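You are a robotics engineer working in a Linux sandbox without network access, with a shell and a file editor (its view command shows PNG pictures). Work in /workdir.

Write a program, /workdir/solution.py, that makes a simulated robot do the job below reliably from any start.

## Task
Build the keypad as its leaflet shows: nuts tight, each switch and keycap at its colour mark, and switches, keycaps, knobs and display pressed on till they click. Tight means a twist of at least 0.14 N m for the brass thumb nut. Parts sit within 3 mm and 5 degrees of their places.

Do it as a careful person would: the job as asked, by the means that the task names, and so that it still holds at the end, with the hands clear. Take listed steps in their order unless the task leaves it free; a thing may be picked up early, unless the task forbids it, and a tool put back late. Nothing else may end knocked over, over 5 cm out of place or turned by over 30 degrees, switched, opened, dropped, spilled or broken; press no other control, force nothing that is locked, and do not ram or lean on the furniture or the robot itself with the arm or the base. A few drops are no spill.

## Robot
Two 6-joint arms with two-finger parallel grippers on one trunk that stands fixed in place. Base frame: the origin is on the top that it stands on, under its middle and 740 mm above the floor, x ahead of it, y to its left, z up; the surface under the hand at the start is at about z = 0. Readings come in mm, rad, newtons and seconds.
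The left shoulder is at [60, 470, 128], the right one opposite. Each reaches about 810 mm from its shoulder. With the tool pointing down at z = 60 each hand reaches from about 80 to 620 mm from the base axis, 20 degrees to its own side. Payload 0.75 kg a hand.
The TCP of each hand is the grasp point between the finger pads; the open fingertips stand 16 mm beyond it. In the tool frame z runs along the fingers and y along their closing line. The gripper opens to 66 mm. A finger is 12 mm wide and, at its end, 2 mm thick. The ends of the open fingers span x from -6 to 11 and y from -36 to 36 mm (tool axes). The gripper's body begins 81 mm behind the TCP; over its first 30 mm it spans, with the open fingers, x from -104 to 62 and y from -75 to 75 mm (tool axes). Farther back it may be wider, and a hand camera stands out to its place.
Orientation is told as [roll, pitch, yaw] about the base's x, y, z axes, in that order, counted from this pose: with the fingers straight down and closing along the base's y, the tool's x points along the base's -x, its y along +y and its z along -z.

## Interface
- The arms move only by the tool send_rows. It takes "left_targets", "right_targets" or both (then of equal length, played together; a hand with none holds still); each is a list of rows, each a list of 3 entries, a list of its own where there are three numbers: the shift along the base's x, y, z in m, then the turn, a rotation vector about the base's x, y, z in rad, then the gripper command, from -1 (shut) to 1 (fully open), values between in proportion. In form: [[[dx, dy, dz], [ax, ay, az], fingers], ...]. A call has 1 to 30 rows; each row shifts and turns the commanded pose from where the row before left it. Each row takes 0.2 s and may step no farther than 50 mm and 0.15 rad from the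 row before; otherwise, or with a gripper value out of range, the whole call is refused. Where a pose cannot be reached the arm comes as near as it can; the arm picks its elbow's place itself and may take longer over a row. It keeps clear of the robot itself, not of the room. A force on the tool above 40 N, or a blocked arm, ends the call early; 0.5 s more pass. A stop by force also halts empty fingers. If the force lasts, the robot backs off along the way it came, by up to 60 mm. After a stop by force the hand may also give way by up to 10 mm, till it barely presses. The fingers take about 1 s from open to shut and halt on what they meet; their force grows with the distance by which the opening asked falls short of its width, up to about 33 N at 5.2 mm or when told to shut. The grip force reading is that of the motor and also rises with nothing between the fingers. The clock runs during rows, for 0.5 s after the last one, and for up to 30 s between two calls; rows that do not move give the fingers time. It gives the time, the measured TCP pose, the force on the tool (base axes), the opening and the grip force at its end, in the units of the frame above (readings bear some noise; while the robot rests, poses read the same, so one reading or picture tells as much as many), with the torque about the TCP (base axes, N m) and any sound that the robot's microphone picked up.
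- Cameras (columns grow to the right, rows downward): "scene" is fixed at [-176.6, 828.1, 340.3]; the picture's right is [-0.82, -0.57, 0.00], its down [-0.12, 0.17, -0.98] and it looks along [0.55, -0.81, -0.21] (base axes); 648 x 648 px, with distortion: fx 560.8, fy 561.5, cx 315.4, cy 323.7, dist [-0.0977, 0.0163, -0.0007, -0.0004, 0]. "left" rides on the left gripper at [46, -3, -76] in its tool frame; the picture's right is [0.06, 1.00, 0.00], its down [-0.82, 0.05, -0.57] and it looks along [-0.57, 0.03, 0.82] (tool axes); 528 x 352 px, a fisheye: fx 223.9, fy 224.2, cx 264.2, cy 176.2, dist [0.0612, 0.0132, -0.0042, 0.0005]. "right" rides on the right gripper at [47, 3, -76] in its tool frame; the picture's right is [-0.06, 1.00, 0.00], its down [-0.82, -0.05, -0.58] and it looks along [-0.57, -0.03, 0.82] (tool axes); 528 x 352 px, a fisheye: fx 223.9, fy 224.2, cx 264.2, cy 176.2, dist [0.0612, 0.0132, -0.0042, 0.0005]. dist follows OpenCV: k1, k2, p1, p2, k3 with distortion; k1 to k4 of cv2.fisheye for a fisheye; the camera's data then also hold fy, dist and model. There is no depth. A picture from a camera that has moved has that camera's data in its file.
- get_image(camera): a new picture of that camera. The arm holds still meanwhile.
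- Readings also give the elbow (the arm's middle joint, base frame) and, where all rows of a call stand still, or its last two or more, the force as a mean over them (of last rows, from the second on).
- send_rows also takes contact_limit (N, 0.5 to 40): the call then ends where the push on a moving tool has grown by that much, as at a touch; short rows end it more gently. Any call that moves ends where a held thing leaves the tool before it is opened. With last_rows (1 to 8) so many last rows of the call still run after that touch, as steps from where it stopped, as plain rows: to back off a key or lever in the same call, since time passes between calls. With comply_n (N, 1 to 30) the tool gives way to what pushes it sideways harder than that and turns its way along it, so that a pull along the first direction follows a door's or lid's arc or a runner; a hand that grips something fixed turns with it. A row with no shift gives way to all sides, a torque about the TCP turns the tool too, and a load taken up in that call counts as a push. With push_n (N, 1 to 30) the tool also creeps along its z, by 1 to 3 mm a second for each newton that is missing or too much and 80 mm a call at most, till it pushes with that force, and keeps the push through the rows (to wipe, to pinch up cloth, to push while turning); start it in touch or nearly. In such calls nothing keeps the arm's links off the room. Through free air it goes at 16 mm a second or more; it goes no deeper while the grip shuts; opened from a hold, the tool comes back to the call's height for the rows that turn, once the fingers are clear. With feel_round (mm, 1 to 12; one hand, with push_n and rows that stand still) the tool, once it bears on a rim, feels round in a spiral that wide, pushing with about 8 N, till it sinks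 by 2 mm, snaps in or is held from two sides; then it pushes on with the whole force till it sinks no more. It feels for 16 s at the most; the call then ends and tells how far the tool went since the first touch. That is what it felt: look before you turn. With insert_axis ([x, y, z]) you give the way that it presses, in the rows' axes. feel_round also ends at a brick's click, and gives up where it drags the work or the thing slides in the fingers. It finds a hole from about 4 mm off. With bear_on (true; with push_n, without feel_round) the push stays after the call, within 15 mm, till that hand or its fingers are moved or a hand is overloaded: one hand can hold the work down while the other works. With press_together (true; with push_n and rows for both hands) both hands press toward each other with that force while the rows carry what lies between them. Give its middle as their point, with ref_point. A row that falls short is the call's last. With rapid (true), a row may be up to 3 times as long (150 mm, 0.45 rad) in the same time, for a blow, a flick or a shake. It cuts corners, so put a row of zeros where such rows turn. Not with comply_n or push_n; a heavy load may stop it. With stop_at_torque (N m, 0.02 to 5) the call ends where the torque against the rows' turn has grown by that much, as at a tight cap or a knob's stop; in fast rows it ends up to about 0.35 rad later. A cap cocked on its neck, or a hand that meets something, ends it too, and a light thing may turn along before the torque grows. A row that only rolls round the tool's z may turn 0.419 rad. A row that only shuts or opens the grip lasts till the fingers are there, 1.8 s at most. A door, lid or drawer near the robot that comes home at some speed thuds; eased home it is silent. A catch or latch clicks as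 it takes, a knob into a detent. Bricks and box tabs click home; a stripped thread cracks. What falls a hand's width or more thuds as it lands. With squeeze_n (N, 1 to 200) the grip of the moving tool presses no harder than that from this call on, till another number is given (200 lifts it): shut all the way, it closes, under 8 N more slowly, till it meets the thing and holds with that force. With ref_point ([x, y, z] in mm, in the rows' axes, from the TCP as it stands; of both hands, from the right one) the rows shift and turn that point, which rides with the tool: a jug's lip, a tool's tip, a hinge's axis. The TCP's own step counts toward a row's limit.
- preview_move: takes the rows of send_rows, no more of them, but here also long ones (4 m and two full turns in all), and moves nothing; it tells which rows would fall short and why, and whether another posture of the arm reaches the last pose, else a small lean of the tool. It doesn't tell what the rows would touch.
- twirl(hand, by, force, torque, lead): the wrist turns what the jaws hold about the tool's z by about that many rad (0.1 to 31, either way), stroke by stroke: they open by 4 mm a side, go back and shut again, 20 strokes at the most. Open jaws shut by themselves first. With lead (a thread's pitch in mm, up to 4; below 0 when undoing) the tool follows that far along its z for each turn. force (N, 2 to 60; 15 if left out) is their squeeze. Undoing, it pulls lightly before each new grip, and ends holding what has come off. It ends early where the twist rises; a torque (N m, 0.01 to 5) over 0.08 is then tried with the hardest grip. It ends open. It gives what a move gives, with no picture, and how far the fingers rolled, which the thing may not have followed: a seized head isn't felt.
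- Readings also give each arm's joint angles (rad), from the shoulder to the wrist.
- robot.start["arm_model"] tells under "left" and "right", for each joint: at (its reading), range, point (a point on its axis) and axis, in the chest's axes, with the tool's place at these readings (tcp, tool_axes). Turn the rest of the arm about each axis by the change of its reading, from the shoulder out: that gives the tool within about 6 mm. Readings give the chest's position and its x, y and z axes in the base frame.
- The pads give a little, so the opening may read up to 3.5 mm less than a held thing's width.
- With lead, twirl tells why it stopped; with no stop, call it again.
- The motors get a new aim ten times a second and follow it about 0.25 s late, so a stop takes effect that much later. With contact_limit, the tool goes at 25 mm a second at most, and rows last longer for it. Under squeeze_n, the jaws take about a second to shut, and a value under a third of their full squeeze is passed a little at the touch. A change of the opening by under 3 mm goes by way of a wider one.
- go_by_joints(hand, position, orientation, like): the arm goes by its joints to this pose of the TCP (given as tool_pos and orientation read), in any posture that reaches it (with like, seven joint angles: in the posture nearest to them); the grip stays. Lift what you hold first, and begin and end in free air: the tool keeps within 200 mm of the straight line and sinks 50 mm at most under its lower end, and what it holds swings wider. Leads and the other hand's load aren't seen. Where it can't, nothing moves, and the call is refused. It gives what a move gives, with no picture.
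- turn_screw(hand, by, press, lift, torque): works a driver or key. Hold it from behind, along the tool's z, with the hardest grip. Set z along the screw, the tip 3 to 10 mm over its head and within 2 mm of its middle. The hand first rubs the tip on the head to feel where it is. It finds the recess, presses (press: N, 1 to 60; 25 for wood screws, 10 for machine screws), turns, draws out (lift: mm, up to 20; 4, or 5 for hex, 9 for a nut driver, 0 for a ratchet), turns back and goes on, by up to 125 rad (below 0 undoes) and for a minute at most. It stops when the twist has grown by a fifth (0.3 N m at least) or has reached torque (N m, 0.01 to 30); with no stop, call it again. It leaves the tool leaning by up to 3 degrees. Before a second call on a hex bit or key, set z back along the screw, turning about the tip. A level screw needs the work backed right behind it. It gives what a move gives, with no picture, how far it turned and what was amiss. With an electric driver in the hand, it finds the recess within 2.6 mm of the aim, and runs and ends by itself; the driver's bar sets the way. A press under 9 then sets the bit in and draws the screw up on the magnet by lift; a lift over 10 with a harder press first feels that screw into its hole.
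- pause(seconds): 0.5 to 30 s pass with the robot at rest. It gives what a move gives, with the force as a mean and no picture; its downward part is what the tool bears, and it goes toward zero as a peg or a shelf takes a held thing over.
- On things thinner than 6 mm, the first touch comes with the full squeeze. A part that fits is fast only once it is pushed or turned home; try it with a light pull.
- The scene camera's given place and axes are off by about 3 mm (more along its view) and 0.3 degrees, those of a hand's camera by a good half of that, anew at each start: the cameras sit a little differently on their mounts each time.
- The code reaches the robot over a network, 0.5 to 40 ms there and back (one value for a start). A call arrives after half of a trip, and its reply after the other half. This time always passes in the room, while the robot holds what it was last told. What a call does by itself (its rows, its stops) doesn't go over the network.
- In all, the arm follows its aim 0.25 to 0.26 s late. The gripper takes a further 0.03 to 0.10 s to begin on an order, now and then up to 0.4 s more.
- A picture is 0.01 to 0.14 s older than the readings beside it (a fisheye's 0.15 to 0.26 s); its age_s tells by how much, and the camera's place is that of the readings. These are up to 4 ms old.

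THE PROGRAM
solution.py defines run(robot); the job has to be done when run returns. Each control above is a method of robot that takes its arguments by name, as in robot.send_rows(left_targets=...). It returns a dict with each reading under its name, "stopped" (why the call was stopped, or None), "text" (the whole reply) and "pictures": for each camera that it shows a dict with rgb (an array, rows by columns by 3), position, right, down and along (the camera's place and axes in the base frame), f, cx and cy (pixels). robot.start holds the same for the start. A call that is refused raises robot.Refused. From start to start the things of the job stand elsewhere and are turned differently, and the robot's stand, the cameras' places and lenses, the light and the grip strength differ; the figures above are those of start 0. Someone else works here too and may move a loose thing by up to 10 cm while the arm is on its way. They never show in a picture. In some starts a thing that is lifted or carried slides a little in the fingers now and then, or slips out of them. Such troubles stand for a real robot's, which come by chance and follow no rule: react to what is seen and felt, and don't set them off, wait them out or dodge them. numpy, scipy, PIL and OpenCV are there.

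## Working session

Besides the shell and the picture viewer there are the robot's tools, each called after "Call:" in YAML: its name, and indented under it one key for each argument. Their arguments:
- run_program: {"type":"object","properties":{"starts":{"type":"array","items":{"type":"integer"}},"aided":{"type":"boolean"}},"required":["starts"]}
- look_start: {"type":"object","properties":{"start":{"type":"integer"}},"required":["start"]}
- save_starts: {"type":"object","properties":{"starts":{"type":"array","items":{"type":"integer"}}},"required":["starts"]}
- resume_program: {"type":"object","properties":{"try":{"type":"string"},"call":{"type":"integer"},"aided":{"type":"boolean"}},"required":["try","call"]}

Start 0 reads:
time: 0.0
left_tool_pos: [394.7, 471.5, 212.3]
left_orientation: [0.0, 0.019, 0.0]
left_contact_force: [0.0, -0.4, -0.2]
left_torque: [-0.02, -0.01, 0.02]
left_opening: 65.7
left_finger_force: 0.0
left_joint angles: [-0.005, -0.066, 0.0, 1.702, 0.0, 1.527, -0.005]
left_elbow: [97.9, 470.4, 430.9]
right_tool_pos: [327.3, -299.5, 220.0]
right_orientation: [-0.01, 0.015, -0.005]
right_contact_force: [-0.6, -0.5, 0.1]
right_torque: [0.04, 0.01, 0.01]
right_opening: 66.0
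right_finger_force: 0.0
right_joint angles: [0.569, -0.127, 0.0, 1.742, 0.0, 1.546, 0.572]
right_elbow: [77.5, -458.1, 432.6]
chest position: [-0.0, -0.0, 128.0]
chest axes: [[1.0, 0.0, 0.0], [0.0, 1.0, 0.0], [0.0, 0.0, 1.0]]
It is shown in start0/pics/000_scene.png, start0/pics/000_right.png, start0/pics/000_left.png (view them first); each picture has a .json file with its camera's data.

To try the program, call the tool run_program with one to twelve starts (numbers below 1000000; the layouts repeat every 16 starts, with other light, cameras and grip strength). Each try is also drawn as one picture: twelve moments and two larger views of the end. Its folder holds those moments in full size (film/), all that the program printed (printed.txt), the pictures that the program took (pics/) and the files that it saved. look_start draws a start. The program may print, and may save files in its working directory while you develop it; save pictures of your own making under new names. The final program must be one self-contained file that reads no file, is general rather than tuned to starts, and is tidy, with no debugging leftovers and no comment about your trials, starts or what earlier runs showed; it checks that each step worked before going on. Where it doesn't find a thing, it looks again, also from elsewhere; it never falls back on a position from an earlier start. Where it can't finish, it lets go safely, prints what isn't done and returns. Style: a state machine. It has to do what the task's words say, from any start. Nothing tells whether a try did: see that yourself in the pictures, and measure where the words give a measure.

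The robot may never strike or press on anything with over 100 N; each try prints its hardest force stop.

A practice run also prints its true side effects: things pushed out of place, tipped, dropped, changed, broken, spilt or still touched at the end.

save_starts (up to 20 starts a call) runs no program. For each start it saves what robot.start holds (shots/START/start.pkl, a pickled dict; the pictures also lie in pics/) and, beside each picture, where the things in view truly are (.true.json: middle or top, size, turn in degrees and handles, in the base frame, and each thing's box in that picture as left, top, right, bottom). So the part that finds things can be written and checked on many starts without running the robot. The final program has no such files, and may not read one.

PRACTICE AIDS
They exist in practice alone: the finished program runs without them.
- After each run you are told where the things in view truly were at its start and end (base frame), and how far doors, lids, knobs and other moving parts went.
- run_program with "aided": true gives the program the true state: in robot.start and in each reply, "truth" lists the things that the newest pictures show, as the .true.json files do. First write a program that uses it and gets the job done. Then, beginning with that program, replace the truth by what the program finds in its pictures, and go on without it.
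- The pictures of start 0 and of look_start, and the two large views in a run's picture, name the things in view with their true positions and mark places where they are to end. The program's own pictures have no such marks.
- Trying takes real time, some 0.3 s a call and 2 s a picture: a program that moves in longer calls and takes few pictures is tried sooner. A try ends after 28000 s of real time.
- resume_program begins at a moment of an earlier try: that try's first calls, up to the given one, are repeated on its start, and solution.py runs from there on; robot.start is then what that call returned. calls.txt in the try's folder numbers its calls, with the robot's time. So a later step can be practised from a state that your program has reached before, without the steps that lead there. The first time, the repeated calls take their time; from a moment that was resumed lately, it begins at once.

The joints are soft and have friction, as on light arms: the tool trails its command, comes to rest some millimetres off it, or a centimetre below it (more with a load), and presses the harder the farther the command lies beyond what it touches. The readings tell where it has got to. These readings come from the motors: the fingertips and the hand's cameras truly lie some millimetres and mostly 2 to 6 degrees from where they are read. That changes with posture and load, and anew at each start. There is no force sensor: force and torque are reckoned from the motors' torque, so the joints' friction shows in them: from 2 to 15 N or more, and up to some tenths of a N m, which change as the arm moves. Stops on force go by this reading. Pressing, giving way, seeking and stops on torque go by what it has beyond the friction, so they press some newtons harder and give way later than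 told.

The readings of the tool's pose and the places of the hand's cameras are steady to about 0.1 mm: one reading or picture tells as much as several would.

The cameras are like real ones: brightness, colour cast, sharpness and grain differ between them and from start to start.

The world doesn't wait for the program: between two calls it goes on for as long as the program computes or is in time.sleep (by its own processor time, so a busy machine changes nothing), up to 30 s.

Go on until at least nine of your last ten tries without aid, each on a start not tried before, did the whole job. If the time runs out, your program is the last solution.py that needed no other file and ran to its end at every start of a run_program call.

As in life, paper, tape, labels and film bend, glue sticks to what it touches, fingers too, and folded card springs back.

```bash
cd /workdir; ls -laR . | head -50; cat start0/pics/*.json; nproc; free -g; python3 -c "import cv2, scipy, numpy; print(cv2.__version__, scipy.__version__, numpy.__version__)"; pip list 2>/dev/null
```

```text
.:
total 16
drwxr-xr-x  4 agent agent 4096 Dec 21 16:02 .
drwxr-xr-x 22 root  root  4096 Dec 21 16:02 ..
drwxr-xr-x  2 agent agent 4096 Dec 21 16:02 pics
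drwxr-xr-x  3 agent agent 4096 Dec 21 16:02 start0

./pics:
total 8
drwxr-xr-x 2 agent agent 4096 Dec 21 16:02 .
drwxr-xr-x 4 agent agent 4096 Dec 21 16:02 ..

./start0:
total 12
drwxr-xr-x 3 agent agent 4096 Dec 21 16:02 .
drwxr-xr-x 4 agent agent 4096 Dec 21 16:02 ..
drwxr-xr-x 2 agent agent 4096 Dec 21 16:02 pics

./start0/pics:
total 1036
drwxr-xr-x 2 agent agent   4096 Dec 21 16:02 .
drwxr-xr-x 3 agent agent   4096 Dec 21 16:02 ..
-rw-r--r-- 1 agent agent    270 Jan  1  1970 000_left.json
-rw-r--r-- 1 agent agent 244715 Jan  1  1970 000_left.png
-rw-r--r-- 1 agent agent    274 Jan  1  1970 000_right.json
-rw-r--r-- 1 agent agent 260863 Jan  1  1970 000_right.png
-rw-r--r-- 1 agent agent    277 Jan  1  1970 000_scene.json
-rw-r--r-- 1 agent agent 529349 Jan  1  1970 000_scene.png
{"position": [350.1, 468.8, 289.7], "right": [-0.0597, 0.9982, 0.0007], "down": [0.8275, 0.0491, 0.5592], "along": [0.5582, 0.0339, -0.829], "f": 223.9, "cx": 264.2, "cy": 176.2, "fy": 224.2, "dist": [0.0612, 0.0132, -0.0042, 0.0005], "model": "fisheye", "age_s": 0.206}{"position": [281.7, -295.8, 297.1], "right": [0.0647, 0.9978, -0.0109], "down": [0.8249, -0.0474, 0.5633], "along": [0.5617, -0.0454, -0.8262], "f": 223.9, "cx": 264.2, "cy": 176.2, "fy": 224.2, "dist": [0.0612, 0.0132, -0.0042, 0.0005], "model": "fisheye", "age_s": 0.202}{"position": [-176.6, 828.1, 340.3], "right": [-0.8238, -0.5669, 0.0], "down": [-0.1198, 0.1741, -0.9774], "along": [0.5541, -0.8052, -0.2113], "f": 560.8, "cx": 315.4, "cy": 323.7, "fy": 561.5, "dist": [-0.0977, 0.0163, -0.0007, -0.0004, 0], "model": "radial", "age_s": 0.082}2
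               total        used        free      shared  buff/cache   available
Mem:               3           0           3           0           0           3
Swap:              0           0           0
4.12.0 1.16.1 2.3.5
```

View /workdir/start0/pics/000_scene.png

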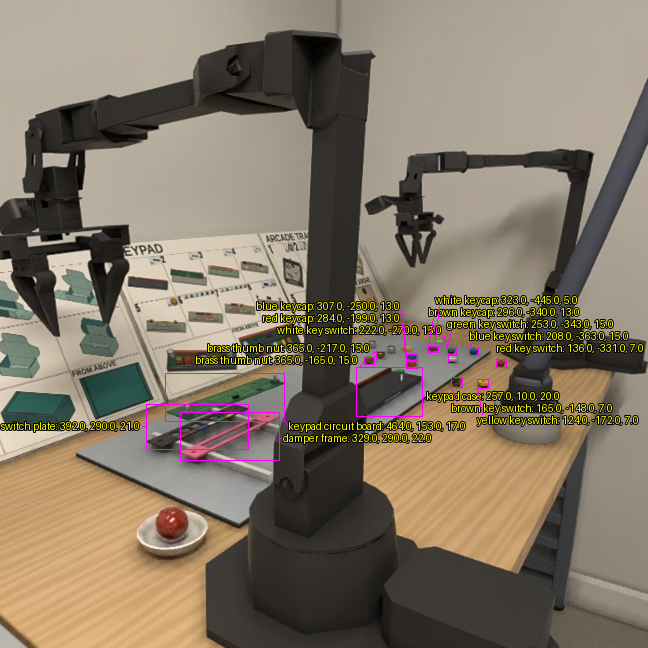

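View /workdir/start0/pics/000_right.png

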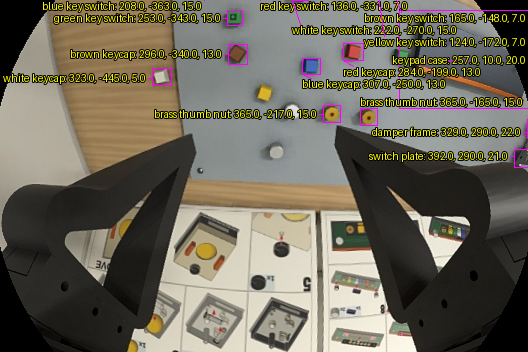

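View /workdir/start0/pics/000_left.png

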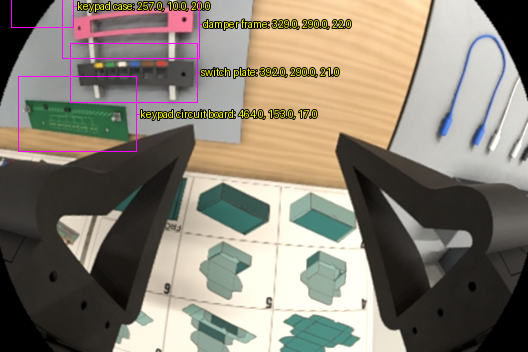

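Call:
save_starts:
  starts: [0,1,2,3,4,5,6,7,8,9,10,11,12,13,14,15]

```text
shots/0: start.pkl, pics/000_scene.true.json, pics/000_right.true.json, pics/000_left.true.json
shots/1: start.pkl, pics/000_scene.true.json, pics/000_right.true.json, pics/000_left.true.json
shots/2: start.pkl, pics/000_scene.true.json, pics/000_right.true.json, pics/000_left.true.json
shots/3: start.pkl, pics/000_scene.true.json, pics/000_right.true.json, pics/000_left.true.json
shots/4: start.pkl, pics/000_scene.true.json, pics/000_right.true.json, pics/000_left.true.json
shots/5: start.pkl, pics/000_scene.true.json, pics/000_right.true.json, pics/000_left.true.json
shots/6: start.pkl, pics/000_scene.true.json, pics/000_right.true.json, pics/000_left.true.json
shots/7: start.pkl, pics/000_scene.true.json, pics/000_right.true.json, pics/000_left.true.json
shots/8: start.pkl, pics/000_scene.true.json, pics/000_right.true.json, pics/000_left.true.json
shots/9: start.pkl, pics/000_scene.true.json, pics/000_right.true.json, pics/000_left.true.json
shots/10: start.pkl, pics/000_scene.true.json, pics/000_right.true.json, pics/000_left.true.json
shots/11: start.pkl, pics/000_scene.true.json, pics/000_right.true.json, pics/000_left.true.json
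shots/12: start.pkl, pics/000_scene.true.json, pics/000_right.true.json, pics/000_left.true.json
shots/13: start.pkl, pics/000_scene.true.json, pics/000_right.true.json, pics/000_left.true.json
shots/14: start.pkl, pics/000_scene.true.json, pics/000_right.true.json, pics/000_left.true.json
shots/15: start.pkl, pics/000_scene.true.json, pics/000_right.true.json, pics/000_left.true.json
```

Call:
look_start:
  start: 1

```text
time: 0.0
left_tool_pos: [394.5, 469.5, 201.9]
left_orientation: [0.002, 0.019, -0.005]
left_contact_force: [0.2, 0.8, 0.5]
left_torque: [-0.04, -0.01, -0.01]
left_opening: 65.8
left_finger_force: 0.0
left_joint angles: [0.003, -0.065, 0.0, 1.735, -0.002, 1.492, -0.003]
left_elbow: [102.3, 471.9, 429.5]
right_tool_pos: [311.9, -443.3, 311.8]
right_orientation: [-0.005, 0.017, -0.009]
right_contact_force: [0.1, -0.5, 0.5]
right_torque: [0.0, 0.02, -0.01]
right_opening: 65.9
right_finger_force: 0.1
right_joint angles: [0.106, -0.302, 0.0, 1.606, -0.003, 1.857, 0.115]
right_elbow: [28.9, -473.0, 430.9]
chest position: [-0.1, -0.2, 127.9]
chest axes: [[1.0, 0.0004, 0.0], [-0.0004, 1.0, 0.0], [0.0, 0.0, 1.0]]
pictures: runs/002_start1/pics/000_scene.png, runs/002_start1/pics/000_right.png, runs/002_start1/pics/000_left.png
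```

```bash
cd /workdir; ls -R shots/0 runs; cat shots/0/pics/000_scene.true.json; echo; cat shots/0/pics/000_right.true.json; echo; cat shots/0/pics/000_left.true.json; python3 -c "
import pickle
d=pickle.load(open('shots/0/start.pkl','rb'))
for k,v in d.items():
    if k!='pictures': print(k, v)
for c,p in d['pictures'].items(): print(c, {k:(v if k!='rgb' else v.shape) for k,v in p.items()})
"
```

```text
runs:
002_start1

runs/002_start1:
pics

runs/002_start1/pics:
000_left.json
000_left.png
000_right.json
000_right.png
000_scene.json
000_scene.png

shots/0:
pics
start.pkl

shots/0/pics:
000_left.json
000_left.png
000_left.true.json
000_right.json
000_right.png
000_right.true.json
000_scene.json
000_scene.png
000_scene.true.json
{"time_s": 0.0, "things": [{"name": "keypad case", "centre": [257.0, 10.0, 20.0], "size": [244.0, 70.0, 24.0], "yaw": -90.0, "tilt": 0, "foot_top_z": [8.0, 32.0], "box": [356, 367, 422, 416]}, {"name": "keypad circuit board", "centre": [464.0, 153.0, 17.0], "size": [232.0, 56.0, 19.0], "yaw": 87.0, "tilt": 0, "foot_top_z": [8.0, 27.0], "box": [165, 373, 284, 421]}, {"name": "damper frame", "centre": [329.0, 290.0, 22.0], "size": [172.0, 28.0, 3.0], "yaw": -90.0, "tilt": 0, "foot_top_z": [20.0, 23.0], "box": [180, 412, 279, 460]}, {"name": "switch plate", "centre": [392.0, 290.0, 21.0], "size": [176.0, 31.0, 2.0], "yaw": -90.0, "tilt": 0, "foot_top_z": [20.0, 22.0], "box": [146, 404, 248, 449]}, {"name": "brass thumb nut", "centre": [365.0, -165.0, 15.0], "size": [20.0, 19.0, 13.0], "yaw": -90.0, "tilt": 0, "foot_top_z": [8.0, 21.0], "box": [364, 357, 374, 364]}, {"name": "brass thumb nut", "centre": [365.0, -217.0, 15.0], "size": [20.0, 19.0, 13.0], "yaw": -90.0, "tilt": 0, "foot_top_z": [8.0, 21.0], "box": [376, 351, 385, 359]}, {"name": "red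 key switch", "centre": [136.0, -331.0, 7.0], "size": [16.0, 16.0, 15.0], "yaw": -86.0, "tilt": 0, "foot_top_z": [0.0, 15.0], "box": [496, 359, 506, 367]}, {"name": "brown key switch", "centre": [165.0, -148.0, 7.0], "size": [16.0, 16.0, 15.0], "yaw": -1.0, "tilt": 144, "foot_top_z": [-4.0, 18.0], "box": [451, 377, 462, 387]}, {"name": "blue key switch", "centre": [208.0, -363.0, 15.0], "size": [16.0, 16.0, 15.0], "yaw": -7.0, "tilt": 0, "foot_top_z": [8.0, 23.0], "box": [469, 347, 478, 355]}, {"name": "white key switch", "centre": [222.0, -270.0, 15.0], "size": [16.0, 16.0, 15.0], "yaw": -177.0, "tilt": 0, "foot_top_z": [8.0, 23.0], "box": [448, 355, 457, 363]}, {"name": "green key switch", "centre": [253.0, -343.0, 15.0], "size": [16.0, 16.0, 15.0], "yaw": -90.0, "tilt": 0, "foot_top_z": [8.0, 23.0], "box": [447, 347, 456, 354]}, {"name": "yellow key switch", "centre": [124.0, -172.0, 7.0], "size": [16.0, 16.0, 15.0], "yaw": -45.0, "tilt": 0, "foot_top_z": [0.0, 15.0], "box": [477, 379, 488, 388]}, {"name": "red keycap", "centre": [284.0, -199.0, 13.0], "size": [18.0, 18.0, 10.0], "yaw": 176.0, "tilt": 0, "foot_top_z": [8.0, 18.0], "box": [406, 361, 417, 368]}, {"name": "brown keycap", "centre": [296.0, -340.0, 13.0], "size": [18.0, 18.0, 10.0], "yaw": -124.0, "tilt": 0, "foot_top_z": [8.0, 18.0], "box": [428, 346, 438, 352]}, {"name": "blue keycap", "centre": [307.0, -250.0, 13.0], "size": [18.0, 18.0, 10.0], "yaw": -90.0, "tilt": 0, "foot_top_z": [8.0, 18.0], "box": [406, 354, 417, 360]}, {"name": "white keycap", "centre": [323.0, -445.0, 5.0], "size": [18.0, 18.0, 10.0], "yaw": 9.0, "tilt": 0, "foot_top_z": [0.0, 10.0], "box": [435, 339, 443, 343]}]}
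{"time_s": 0.0, "things": [{"name": "keypad case", "centre": [257.0, 10.0, 20.0], "size": [244.0, 70.0, 24.0], "yaw": -90.0, "tilt": 0, "foot_top_z": [8.0, 32.0], "box": [399, 10, 537, 108]}, {"name": "keypad circuit board", "centre": [464.0, 153.0, 17.0], "size": [232.0, 56.0, 19.0], "yaw": 87.0, "tilt": 0, "foot_top_z": [8.0, 27.0]}, {"name": "damper frame", "centre": [329.0, 290.0, 22.0], "size": [172.0, 28.0, 3.0], "yaw": -90.0, "tilt": 0, "foot_top_z": [20.0, 23.0], "box": [527, 119, 540, 138]}, {"name": "switch plate", "centre": [392.0, 290.0, 21.0], "size": [176.0, 31.0, 2.0], "yaw": -90.0, "tilt": 0, "foot_top_z": [20.0, 22.0], "box": [514, 149, 542, 167]}, {"name": "brass thumb nut", "centre": [365.0, -165.0, 15.0], "size": [20.0, 19.0, 13.0], "yaw": -90.0, "tilt": 0, "foot_top_z": [8.0, 21.0], "box": [360, 108, 377, 125]}, {"name": "brass thumb nut", "centre": [365.0, -217.0, 15.0], "size": [20.0, 19.0, 13.0], "yaw": -90.0, "tilt": 0, "foot_top_z": [8.0, 21.0], "box": [323, 105, 340, 122]}, {"name": "red key switch", "centre": [136.0, -331.0, 7.0], "size": [16.0, 16.0, 15.0], "yaw": -86.0, "tilt": 0, "foot_top_z": [0.0, 15.0], "box": [239, -85, 256, -70]}, {"name": "brown key switch", "centre": [165.0, -148.0, 7.0], "size": [16.0, 16.0, 15.0], "yaw": -1.0, "tilt": 144, "foot_top_z": [-4.0, 18.0], "box": [388, -43, 415, -22]}, {"name": "blue key switch", "centre": [208.0, -363.0, 15.0], "size": [16.0, 16.0, 15.0], "yaw": -7.0, "tilt": 0, "foot_top_z": [8.0, 23.0], "box": [208, -29, 225, -12]}, {"name": "white key switch", "centre": [222.0, -270.0, 15.0], "size": [16.0, 16.0, 15.0], "yaw": -177.0, "tilt": 0, "foot_top_z": [8.0, 23.0], "box": [292, -15, 308, 0]}, {"name": "green key switch", "centre": [253.0, -343.0, 15.0], "size": [16.0, 16.0, 15.0], "yaw": -90.0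, "tilt": 0, "foot_top_z": [8.0, 23.0], "box": [227, 10, 242, 25]}, {"name": "yellow key switch", "centre": [124.0, -172.0, 7.0], "size": [16.0, 16.0, 15.0], "yaw": -45.0, "tilt": 0, "foot_top_z": [0.0, 15.0], "box": [370, -82, 399, -57]}, {"name": "red keycap", "centre": [284.0, -199.0, 13.0], "size": [18.0, 18.0, 10.0], "yaw": 176.0, "tilt": 0, "foot_top_z": [8.0, 18.0], "box": [343, 43, 363, 60]}, {"name": "brown keycap", "centre": [296.0, -340.0, 13.0], "size": [18.0, 18.0, 10.0], "yaw": -124.0, "tilt": 0, "foot_top_z": [8.0, 18.0], "box": [228, 44, 247, 64]}, {"name": "blue keycap", "centre": [307.0, -250.0, 13.0], "size": [18.0, 18.0, 10.0], "yaw": -90.0, "tilt": 0, "foot_top_z": [8.0, 18.0], "box": [302, 58, 320, 74]}, {"name": "white keycap", "centre": [323.0, -445.0, 5.0], "size": [18.0, 18.0, 10.0], "yaw": 9.0, "tilt": 0, "foot_top_z": [0.0, 10.0], "box": [152, 68, 171, 85]}]}
{"time_s": 0.0, "things": [{"name": "keypad case", "centre": [257.0, 10.0, 20.0], "size": [244.0, 70.0, 24.0], "yaw": -90.0, "tilt": 0, "foot_top_z": [8.0, 32.0], "box": [11, -55, 73, 27]}, {"name": "keypad circuit board", "centre": [464.0, 153.0, 17.0], "size": [232.0, 56.0, 19.0], "yaw": 87.0, "tilt": 0, "foot_top_z": [8.0, 27.0], "box": [18, 76, 136, 151]}, {"name": "damper frame", "centre": [329.0, 290.0, 22.0], "size": [172.0, 28.0, 3.0], "yaw": -90.0, "tilt": 0, "foot_top_z": [20.0, 23.0], "box": [62, -11, 199, 58]}, {"name": "switch plate", "centre": [392.0, 290.0, 21.0], "size": [176.0, 31.0, 2.0], "yaw": -90.0, "tilt": 0, "foot_top_z": [20.0, 22.0], "box": [70, 43, 197, 102]}, {"name": "brass thumb nut", "centre": [365.0, -165.0, 15.0], "size": [20.0, 19.0, 13.0], "yaw": -90.0, "tilt": 0, "foot_top_z": [8.0, 21.0]}, {"name": "brass thumb nut", "centre": [365.0, -217.0, 15.0], "size":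 [20.0, 19.0, 13.0], "yaw": -90.0, "tilt": 0, "foot_top_z": [8.0, 21.0]}, {"name": "red key switch", "centre": [136.0, -331.0, 7.0], "size": [16.0, 16.0, 15.0], "yaw": -86.0, "tilt": 0, "foot_top_z": [0.0, 15.0]}, {"name": "brown key switch", "centre": [165.0, -148.0, 7.0], "size": [16.0, 16.0, 15.0], "yaw": -1.0, "tilt": 144, "foot_top_z": [-4.0, 18.0]}, {"name": "blue key switch", "centre": [208.0, -363.0, 15.0], "size": [16.0, 16.0, 15.0], "yaw": -7.0, "tilt": 0, "foot_top_z": [8.0, 23.0]}, {"name": "white key switch", "centre": [222.0, -270.0, 15.0], "size": [16.0, 16.0, 15.0], "yaw": -177.0, "tilt": 0, "foot_top_z": [8.0, 23.0]}, {"name": "green key switch", "centre": [253.0, -343.0, 15.0], "size": [16.0, 16.0, 15.0], "yaw": -90.0, "tilt": 0, "foot_top_z": [8.0, 23.0]}, {"name": "yellow key switch", "centre": [124.0, -172.0, 7.0], "size": [16.0, 16.0, 15.0], "yaw": -45.0, "tilt": 0, "foot_top_z": [0.0, 15.0]}, {"name": "red keycap", "centre": [284.0, -199.0, 13.0], "size": [18.0, 18.0, 10.0], "yaw": 176.0, "tilt": 0, "foot_top_z": [8.0, 18.0]}, {"name": "brown keycap", "centre": [296.0, -340.0, 13.0], "size": [18.0, 18.0, 10.0], "yaw": -124.0, "tilt": 0, "foot_top_z": [8.0, 18.0]}, {"name": "blue keycap", "centre": [307.0, -250.0, 13.0], "size": [18.0, 18.0, 10.0], "yaw": -90.0, "tilt": 0, "foot_top_z": [8.0, 18.0]}, {"name": "white keycap", "centre": [323.0, -445.0, 5.0], "size": [18.0, 18.0, 10.0], "yaw": 9.0, "tilt": 0, "foot_top_z": [0.0, 10.0]}]}stopped None
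text time: 0.0
left_tool_pos: [394.7, 471.5, 212.3]
left_orientation: [0.0, 0.019, 0.0]
left_contact_force: [0.0, -0.4, -0.2]
left_torque: [-0.02, -0.01, 0.02]
left_opening: 65.7
left_finger_force: 0.0
left_joint angles: [-0.005, -0.066, 0.0, 1.702, 0.0, 1.527, -0.005]
left_elbow: [97.9, 470.4, 430.9]
right_tool_pos: [327.3, -299.5, 220.0]
right_orientation: [-0.01, 0.015, -0.005]
right_contact_force: [-0.6, -0.5, 0.1]
right_torque: [0.04, 0.01, 0.01]
right_opening: 66.0
right_finger_force: 0.0
right_joint angles: [0.569, -0.127, 0.0, 1.742, 0.0, 1.546, 0.572]
right_elbow: [77.5, -458.1, 432.6]
chest position: [-0.0, -0.0, 128.0]
chest axes: [[1.0, 0.0, 0.0], [0.0, 1.0, 0.0], [0.0, 0.0, 1.0]]
time 0.0
left_tool_pos [394.7, 471.5, 212.3]
left_orientation [0.0, 0.019, 0.0]
left_contact_force [0.0, -0.4, -0.2]
left_torque [-0.02, -0.01, 0.02]
left_opening 65.7
left_finger_force 0.0
left_joint angles [-0.005, -0.066, 0.0, 1.702, 0.0, 1.527, -0.005]
left_elbow [97.9, 470.4, 430.9]
right_tool_pos [327.3, -299.5, 220.0]
right_orientation [-0.01, 0.015, -0.005]
right_contact_force [-0.6, -0.5, 0.1]
right_torque [0.04, 0.01, 0.01]
right_opening 66.0
right_finger_force 0.0
right_joint angles [0.569, -0.127, 0.0, 1.742, 0.0, 1.546, 0.572]
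right_elbow [77.5, -458.1, 432.6]
chest position [-0.0, -0.0, 128.0]
chest axes [[1.0, 0.0, 0.0], [0.0, 1.0, 0.0], [0.0, 0.0, 1.0]]
arm_model {'left': {'at': [-0.00454, -0.06667, 0.0, 1.70205, 0.0007, 1.52681, -0.00576], 'range': [[-3.05433, 3.05433], [-1.81514, 1.22173], [0.0, 0.0], [0.03491, 3.10669], [-3.05433, 3.05433], [-1.8326, 2.19911], [-3.05433, 3.05433]], 'point': [[60.0, 470.0, -48.0], [60.0, 470.0, 0.0], [60.0, 470.0, 0.0], [99.4, 470.2, 303.3], [299.0, 471.1, 290.4], [398.8, 471.5, 284.0], [396.6, 471.4, 179.3]], 'axis': [[0.0, 0.0, -1.0], [-0.0045, 1.0, 0.0], [0.0, 0.0, 0.0], [-0.0045, 1.0, 0.0], [-0.9979, -0.0045, 0.0645], [-0.0045, 1.0, -0.0007], [0.0206, 0.0008, 0.9998]], 'slides': [False, False, False, False, False, False, False], 'tcp': [394.8, 471.4, 84.3], 'tool_axes': [[-0.9998, 0.0005, 0.0198], [0.0005, 1.0, -0.0008], [-0.0198, -0.0008, -0.9998]]}, 'right': {'at': [0.56845, -0.12706, 0.0, 1.74219, 0.0, 1.54566, 0.57317], 'range': [[-3.05433, 3.05433], [-1.81514, 1.22173], [0.0, 0.0], [0.03491, 3.10669], [-3.05433, 3.05433], [-1.8326, 2.19911], [-3.05433, 3.05433]], 'point': [[60.0, -470.0, -48.0], [60.0, -470.0, 0.0], [60.0, -470.0, 0.0], [77.8, -458.7, 305.2], [246.1, -351.1, 296.3], [330.3, -297.3, 291.8], [328.6, -298.4, 187.1]], 'axis': [[0.0, 0.0, 1.0], [-0.5384, 0.8427, 0.0], [0.0, 0.0, 0.0], [-0.5384, 0.8427, 0.0], [0.8419, 0.5378, -0.0444], [-0.5384, 0.8427, -0.0001], [-0.0162, -0.0105, -0.9998]], 'slides': [False, False, False, False, False, False, False], 'tcp': [327.2, -299.4, 92.1], 'tool_axes': [[-0.9999, 0.0056, 0.0154], [0.0055, 0.9999, -0.0106], [-0.0154, -0.0105, -0.9998]]}}
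scene {'position': array([-176.6,  828.1,  340.3]), 'right': array([-0.8238, -0.5669,  0.    ]), 'down': array([-0.1198,  0.1741, -0.9774]), 'along': array([ 0.5541, -0.8052, -0.2113]), 'f': 560.8, 'cx': 315.4, 'cy': 323.7, 'fy': 561.5, 'dist': array([-0.0977,  0.0163, -0.0007, -0.0004,  0.    ]), 'model': 'radial', 'age_s': 0.082, 'rgb': (648, 648, 3)}
right {'position': array([ 281.7, -295.8,  297.1]), 'right': array([ 0.0647,  0.9978, -0.0109]), 'down': array([ 0.8249, -0.0474,  0.5633]), 'along': array([ 0.5617, -0.0454, -0.8262]), 'f': 223.9, 'cx': 264.2, 'cy': 176.2, 'fy': 224.2, 'dist': array([ 0.0612,  0.0132, -0.0042,  0.0005]), 'model': 'fisheye', 'age_s': 0.202, 'rgb': (352, 528, 3)}
left {'position': array([350.1, 468.8, 289.7]), 'right': array([-5.970e-02,  9.982e-01,  7.000e-04]), 'down': array([0.8275, 0.0491, 0.5592]), 'along': array([ 0.5582,  0.0339, -0.829 ]), 'f': 223.9, 'cx': 264.2, 'cy': 176.2, 'fy': 224.2, 'dist': array([ 0.0612,  0.0132, -0.0042,  0.0005]), 'model': 'fisheye', 'age_s': 0.206, 'rgb': (352, 528, 3)}
```

View /workdir/runs/002_start1/pics/000_scene.png

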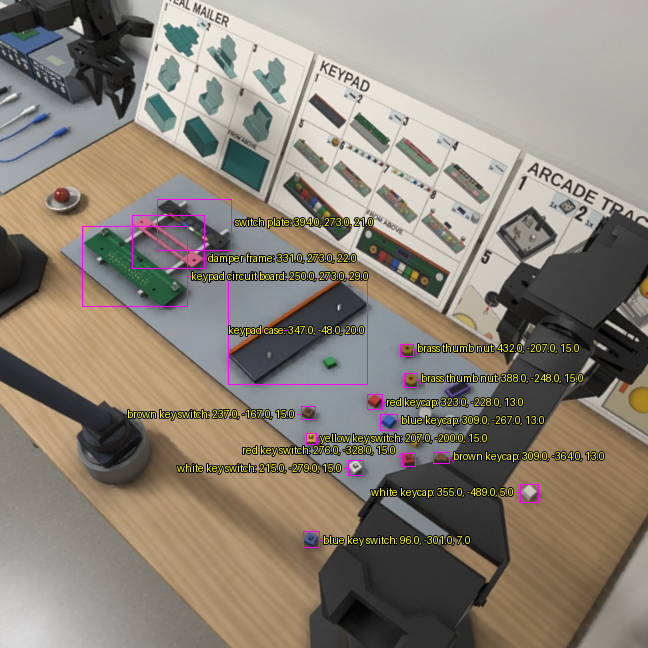

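View /workdir/runs/002_start1/pics/000_right.png

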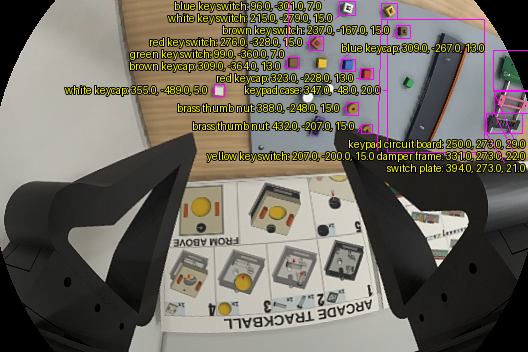

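```bash
cd /workdir; mkdir -p tmp; cat > tmp/sheet.py <<'E'
import pickle, numpy as np, cv2
for g in range(4):
    ims=[]
    for s in range(4*g,4*g+4):
        d=pickle.load(open(f'shots/{s}/start.pkl','rb'))
        im=d['pictures']['scene']['rgb'][:,:,::-1].copy()
        cv2.putText(im,str(s),(5,25),0,1,(0,0,255),2)
        ims.append(im)
        print(s,d['pictures']['scene']['position'],im.shape,d['left_tool_pos'],d['right_tool_pos'],d['chest position'], d['pictures']['right']['f'], d['pictures']['right']['dist'])
    cv2.imwrite(f'tmp/sheet{g}.png',np.vstack([np.hstack(ims[:2]),np.hstack(ims[2:])]))
E
python3 tmp/sheet.py
python3 - <<'E'
import json
for s in range(16):
    T={}
    for c in ['scene','left','right']:
        d=json.load(open(f'/workdir/shots/{s}/pics/000_{c}.true.json'))
        for t in d['things']:
            T[(t['name'],tuple(t['centre']))]=t
    print(s,'; '.join(f"{t['name'].replace('key switch','sw').replace('keycap','cap').replace('keypad ','').replace('brass thumb ','')} {int(t['centre'][0])},{int(t['centre'][1])},{int(t['centre'][2])} y{int(t['yaw'])}"+(f" T{t['tilt']}" if t['tilt'] else '') for t in T.values()))
E
```

```text
0 [-176.6  828.1  340.3] (648, 648, 3) [394.7, 471.5, 212.3] [327.3, -299.5, 220.0] [-0.0, -0.0, 128.0] 223.9 [ 0.0612  0.0132 -0.0042  0.0005]
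1 [-143.8 -518.7  880.9] (648, 648, 3) [394.5, 469.5, 201.9] [311.9, -443.3, 311.8] [-0.1, -0.2, 127.9] 223.9 [ 0.0612  0.0132 -0.0042  0.0005]
2 [ 16.3 482.4 971.8] (648, 648, 3) [395.8, 468.3, 253.4] [336.2, -469.8, 261.1] [-0.0, -0.1, 128.0] 223.9 [ 0.0612  0.0132 -0.0042  0.0005]
3 [ 26.7 875.3 327.2] (648, 648, 3) [287.5, 16.7, 217.9] [294.9, -332.9, 328.5] [-0.1, -0.0, 128.1] 223.9 [ 0.0612  0.0132 -0.0042  0.0005]
4 [106.5 915.5 379.4] (648, 648, 3) [394.7, 471.0, 202.1] [314.0, -331.3, 316.3] [0.0, 0.0, 128.0] 223.9 [ 0.0612  0.0132 -0.0042  0.0005]
5 [-345.9  675.8  528. ] (648, 648, 3) [395.4, 471.3, 246.1] [343.2, -492.9, 253.8] [0.1, -0.1, 128.1] 223.9 [ 0.0612  0.0132 -0.0042  0.0005]
6 [ 45.9 821.5 313.9] (648, 648, 3) [287.5, -1.8, 217.8] [305.9, -380.2, 243.9] [0.1, -0.0, 127.9] 223.9 [ 0.0612  0.0132 -0.0042  0.0005]
7 [  57.5  -88.3 1052.2] (648, 648, 3) [287.3, 2.1, 216.4] [295.8, -296.1, 332.7] [0.2, 0.0, 128.1] 223.9 [ 0.0612  0.0132 -0.0042  0.0005]
8 [ 114.4 -171.1 1075.7] (648, 648, 3) [287.7, 10.6, 217.6] [263.3, -326.4, 344.0] [-0.0, 0.1, 128.1] 223.9 [ 0.0612  0.0132 -0.0042  0.0005]
9 [  23.2 -271.6 1120.1] (648, 648, 3) [396.4, 469.3, 296.4] [334.3, -411.5, 302.9] [0.0, -0.0, 127.9] 223.9 [ 0.0612  0.0132 -0.0042  0.0005]
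10 [-63.4 487.5 926.3] (648, 648, 3) [395.4, 472.0, 250.7] [322.0, -451.0, 257.3] [0.0, -0.1, 128.1] 223.9 [ 0.0612  0.0132 -0.0042  0.0005]
11 [-307.7  594.5  688.6] (648, 648, 3) [394.6, 468.6, 237.7] [281.2, -416.2, 245.1] [-0.3, -0.0, 128.1] 223.9 [ 0.0612  0.0132 -0.0042  0.0005]
12 [  95.9  309.  1081.7] (648, 648, 3) [394.4, 471.0, 201.9] [288.6, -346.4, 306.3] [0.1, -0.1, 128.0] 223.9 [ 0.0612  0.0132 -0.0042  0.0005]
13 [-283.3  529.9  778.4] (648, 648, 3) [395.3, 468.9, 242.0] [347.7, -374.8, 248.4] [-0.0, 0.2, 128.0] 223.9 [ 0.0612  0.0132 -0.0042  0.0005]
14 [  83.1  339.7 1032.9] (648, 648, 3) [396.3, 468.7, 295.0] [291.5, -372.4, 301.8] [0.1, -0.2, 128.0] 223.9 [ 0.0612  0.0132 -0.0042  0.0005]
15 [  98.7  252.9 1032.9] (648, 648, 3) [288.0, -5.0, 218.1] [287.9, -303.7, 300.3] [-0.1, -0.1, 127.9] 223.9 [ 0.0612  0.0132 -0.0042  0.0005]
0 case 257,10,20 y-90; circuit board 464,153,17 y87; damper frame 329,290,22 y-90; switch plate 392,290,21 y-90; nut 365,-165,15 y-90; nut 365,-217,15 y-90; red sw 136,-331,7 y-86; brown sw 165,-148,7 y-1 T144; blue sw 208,-363,15 y-7; white sw 222,-270,15 y-177; green sw 253,-343,15 y-90; yellow sw 124,-172,7 y-45; red cap 284,-199,13 y176; brown cap 296,-340,13 y-124; blue cap 307,-250,13 y-90; white cap 323,-445,5 y9
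1 case 347,-48,20 y-7; circuit board 250,273,29 y-90; damper frame 331,273,22 y-90; switch plate 394,273,21 y-90; nut 432,-207,15 y145; nut 388,-248,15 y25; red sw 276,-328,15 y142; brown sw 237,-167,15 y10; blue sw 96,-301,7 y-165; white sw 215,-279,15 y-101; green sw 99,-360,7 y45; yellow sw 207,-200,15 y-48; red cap 323,-228,13 y2; brown cap 309,-364,13 y-90; blue cap 309,-267,13 y-90; white cap 355,-489,5 y80
2 case 275,1,20 y-88; circuit board 256,281,29 y-88; damper frame 337,284,22 y-88; switch plate 401,286,21 y-88; nut 405,-168,15 y97; nut 391,-222,15 y-88; red sw 229,-314,15 y103; brown sw 176,-125,7 y34; blue sw 41,-315,7 y-144; white sw 87,-187,7 y-8; green sw 284,-352,15 y-88; yellow sw 198,-198,7 y116; red cap 320,-170,13 y-101; brown cap 338,-354,13 y-88; blue cap 301,-269,13 y-39; white cap 215,-483,5 y-72
3 case 427,59,20 y-77; circuit board 248,290,29 y-90; damper frame 329,290,22 y-90; switch plate 392,290,21 y-90; nut 388,-111,15 y173; nut 431,-200,15 y64; red sw 267,-272,15 y-69; brown sw 234,-145,15 y-156; blue sw 253,-390,15 y-90; white sw 220,-242,15 y-159; green sw 186,-335,15 y176; yellow sw 245,-190,15 y17; red cap 307,-201,13 y-90; brown cap 331,-355,13 y-91; blue cap 307,-250,13 y-90; white cap 288,-424,11 y165 T40
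4 case 288,9,19 y-5; circuit board 279,287,29 y-92; damper frame 360,284,22 y-92; switch plate 423,282,21 y-92; nut 417,-147,15 y44; nut 377,-224,15 y-92; red sw 235,-300,15 y-6; brown sw 221,-156,15 y-142; blue sw 213,-400,15 y-20; white sw 180,-230,7 y-12; green sw 185,-349,8 y97 T96; yellow sw 203,-194,15 y-149; red cap 320,-206,13 y-92; brown cap 314,-351,13 y-92; blue cap 318,-254,13 y-92; white cap 277,-382,13 y-102
5 case 231,-15,20 y152; circuit board 198,290,29 y-90; damper frame 279,290,22 y-90; switch plate 342,290,21 y-90; nut 360,-168,15 y-109; nut 411,-218,15 y-177; red sw 203,-296,15 y-90; brown sw 203,-155,15 y-90; blue sw 221,-399,15 y47; white sw 180,-265,15 y8; green sw 195,-350,15 y177; yellow sw 238,-185,15 y-106; red cap 298,-181,13 y71; brown cap 257,-347,13 y-90; blue cap 257,-250,13 y-90; white cap 285,-430,9 y-57 T23
6 case 363,10,20 y3; circuit board 457,195,17 y-90; damper frame 329,290,22 y-90; switch plate 392,290,21 y-90; nut 440,-109,15 y88; nut 366,-204,15 y-142; red sw 242,-296,15 y-124; brown sw 281,-137,15 y-156; blue sw 236,-447,7 y67; white sw 278,-254,15 y-30; green sw 253,-343,15 y-90; yellow sw 253,-202,15 y-90; red cap 307,-201,13 y-90; brown cap 307,-347,13 y-90; blue cap 339,-275,13 y108; white cap 307,-395,13 y-90
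7 case 257,10,20 y-90; circuit board 487,79,17 y-98 T11; damper frame 329,290,22 y-90; switch plate 392,290,21 y-90; nut 348,-130,15 y45; nut 365,-217,15 y-90; red sw 174,-260,7 y-178; brown sw 99,-39,7 y-41; blue sw 227,-411,15 y-160; white sw 216,-240,15 y-13; green sw 241,-332,15 y64; yellow sw 204,-164,15 y-136; red cap 294,-209,13 y35; brown cap 326,-339,13 y68; blue cap 307,-250,13 y-90; white cap 326,-398,13 y178
8 case 411,25,20 y91; circuit board 248,290,29 y-90; damper frame 329,290,22 y-90; switch plate 392,290,21 y-90; nut 412,-149,15 y-32; nut 389,-231,15 y-108; red sw 241,-309,15 y-72; brown sw 157,-57,7 y-66 T144; blue sw 206,-442,7 y-85; white sw 271,-253,15 y30; green sw 250,-389,15 y136; yellow sw 218,-160,15 y-57; red cap 287,-189,13 y65; brown cap 307,-347,13 y-90; blue cap 341,-247,13 y102; white cap 293,-419,13 y-55
9 case 276,50,19 y-178; circuit board 261,281,29 y-90; damper frame 342,280,22 y-90; switch plate 405,280,21 y-90; nut 426,-167,15 y-129; nut 433,-245,15 y22; red sw 262,-288,15 y32; brown sw 234,-162,15 y7; blue sw 211,-421,15 y7; white sw 219,-271,15 y-134; green sw 250,-339,15 y-128; yellow sw 281,-211,15 y93; red cap 330,-214,13 y156; brown cap 316,-357,13 y-90; blue cap 317,-260,13 y-90; white cap 402,-521,5 y121
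10 case 287,45,20 y-8; circuit board 241,290,29 y-90; damper frame 322,290,22 y-90; switch plate 385,289,21 y-90; nut 367,-105,15 y89; nut 419,-201,15 y9; red sw 242,-296,15 y-90; brown sw 223,-135,15 y22; blue sw 218,-374,15 y115; white sw 242,-249,15 y-90; green sw 242,-343,15 y-90; yellow sw 243,-202,15 y-90; red cap 329,-196,13 y-38; brown cap 282,-348,13 y91; blue cap 315,-237,13 y91; white cap 309,-384,13 y18
11 case 402,-40,20 y-150; circuit board 266,287,29 y-90; damper frame 347,287,22 y-90; switch plate 410,287,21 y-90; nut 384,-168,15 y-90; nut 377,-229,15 y76; red sw 273,-299,15 y-90; brown sw 100,-51,7 y-128; blue sw 175,-382,7 y-3; white sw 165,-185,7 y-78; green sw 36,-263,7 y-17; yellow sw 39,-140,7 y6; red cap 327,-205,13 y-90; brown cap 307,-347,13 y43; blue cap 327,-253,13 y-90; white cap 327,-399,13 y-90
12 case 374,2,20 y-10; circuit board 248,290,29 y-90; damper frame 329,290,22 y-90; switch plate 392,290,21 y-90; nut 394,-149,15 y-34; nut 363,-194,15 y-101; red sw 211,-283,15 y177; brown sw 203,-132,15 y27; blue sw 232,-419,15 y-116; white sw 200,-250,15 y-24; green sw 209,-337,15 y-139; yellow sw 173,-176,8 y6 T75; red cap 307,-201,13 y-90; brown cap 310,-337,13 y-10; blue cap 307,-250,13 y-90; white cap 342,-442,5 y149
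13 case 204,-45,19 y-180 T1; circuit board 248,290,29 y-90; damper frame 329,290,22 y-90; switch plate 392,290,21 y-90; nut 356,-130,15 y153; nut 365,-217,15 y-90; red sw 169,-303,8 y102 T96; brown sw 261,-134,15 y170; blue sw 148,-361,7 y-178; white sw 232,-248,15 y27; green sw 228,-371,15 y144; yellow sw 186,-179,15 y111; red cap 307,-201,13 y-90; brown cap 283,-332,13 y89; blue cap 307,-250,13 y-90; white cap 205,-470,5 y-64
14 case 282,-21,19 y172; circuit board 151,175,9 y-90; damper frame 329,290,22 y-90; switch plate 392,290,21 y-90; nut 400,-176,15 y-178; nut 365,-217,15 y-90; red sw 256,-278,15 y14; brown sw 168,-155,8 y125 T96; blue sw 268,-383,15 y-50; white sw 223,-249,15 y19; green sw 122,-358,7 y54; yellow sw 177,-215,7 y161 T132; red cap 327,-187,13 y-2; brown cap 307,-347,13 y-90; blue cap 307,-250,13 y-90; white cap 333,-381,13 y-114
15 case 393,54,19 y7; circuit board 236,290,29 y-90; damper frame 317,290,22 y-90; switch plate 381,290,21 y-90; nut 423,-120,15 y-171; nut 452,-205,15 y156; red sw 242,-296,15 y-90; brown sw 242,-155,15 y-90; blue sw 203,-411,15 y-70; white sw 227,-260,15 y91; green sw 205,-346,15 y-122; yellow sw 242,-202,15 y-90; red cap 335,-229,13 y-13; brown cap 296,-347,13 y-90; blue cap 296,-250,13 y-90; white cap 271,-410,13 y-83
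```

View /workdir/tmp/sheet0.png

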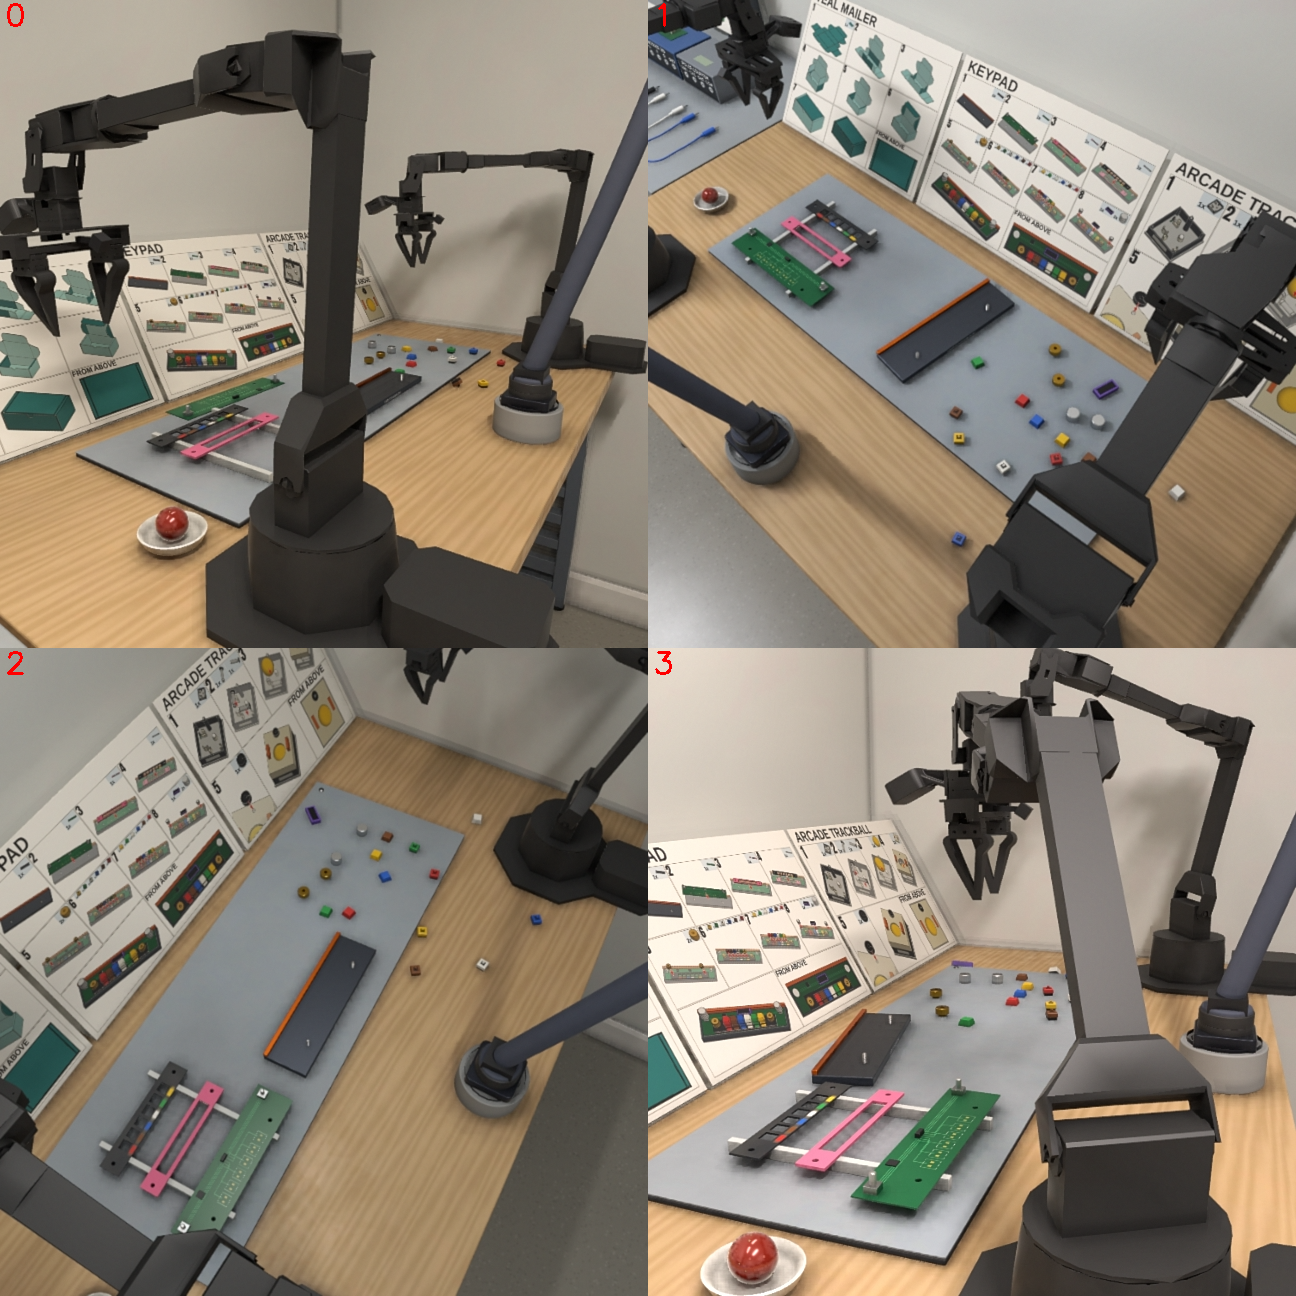

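```bash
cd /workdir; cat > tmp/base.py <<'E'
import numpy as np, cv2, os, sys, time, pickle
from scipy.spatial.transform import Rotation as Rot
R0=np.diag([-1.,1.,-1.])
def rpy2R(o): return Rot.from_euler('xyz',o).as_matrix()@R0
class Arm:
    def __init__(s,robot,h):
        s.robot=robot;s.h=h;s.r=robot.start;s.g=1.0
    def pos(s): return np.array(s.r[s.h+'_tool_pos'])
    def R(s): return rpy2R(s.r[s.h+'_orientation'])
    def send(s,rows,**k):
        s.r=s.robot.send_rows(**{s.h+'_targets':rows},**k); return s.r
    def go(s,p,o=None,g=None,step=40,hold=2,**k):
        if g is not None: s.g=g
        d=np.array(p,float)-s.pos()
        rv=np.zeros(3) if o is None else Rot.from_matrix(rpy2R(o)@s.R().T).as_rotvec()
        n=int(max(1,np.ceil(np.linalg.norm(d)/step),np.ceil(np.linalg.norm(rv)/0.14)))
        rows=[[list(d/n/1000),list(rv/n),s.g]]*n+[[[0,0,0],[0,0,0],s.g]]*hold
        for i in range(0,len(rows),30): s.send(rows[i:i+30],**k)
        print('go',s.h,p,o,'->',s.pos(),s.r[s.h+'_orientation'],s.r['stopped'],s.r['time'],s.r[s.h+'_contact_force'])
    def pic(s):
        return s.robot.get_image(camera=s.h)
E
cat tmp/base.py > solution.py; cat >> solution.py <<'E'
def run(robot):
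    print(os.getcwd(), os.listdir('.'), sys.version, os.path.exists('/workdir/tmp/base.py'))
    print([m for m in dir(robot) if not m.startswith('_')])
    R=Arm(robot,'right');L=Arm(robot,'left')
    t=time.time()
    R.go([330,-300,220],[0,0,0])
    print(R.r['text']); print(R.r.keys(), R.r['pictures'].keys(), time.time()-t)
    R.go([400,0,250],[0,-0.4,0]); t=time.time(); r=R.pic(); print(r['text'], r.keys(), time.time()-t)
    for y in (120,40,-40,-120):
        R.go([500,y,230],[0,-0.4,0]); R.pic()
    for y in (-120,-40,40,120):
        R.go([480,y,140],[0,-0.4,0]); R.pic()
    R.go([300,0,200],[0,0,0]); R.pic()
E
```

```text
(no output)
```

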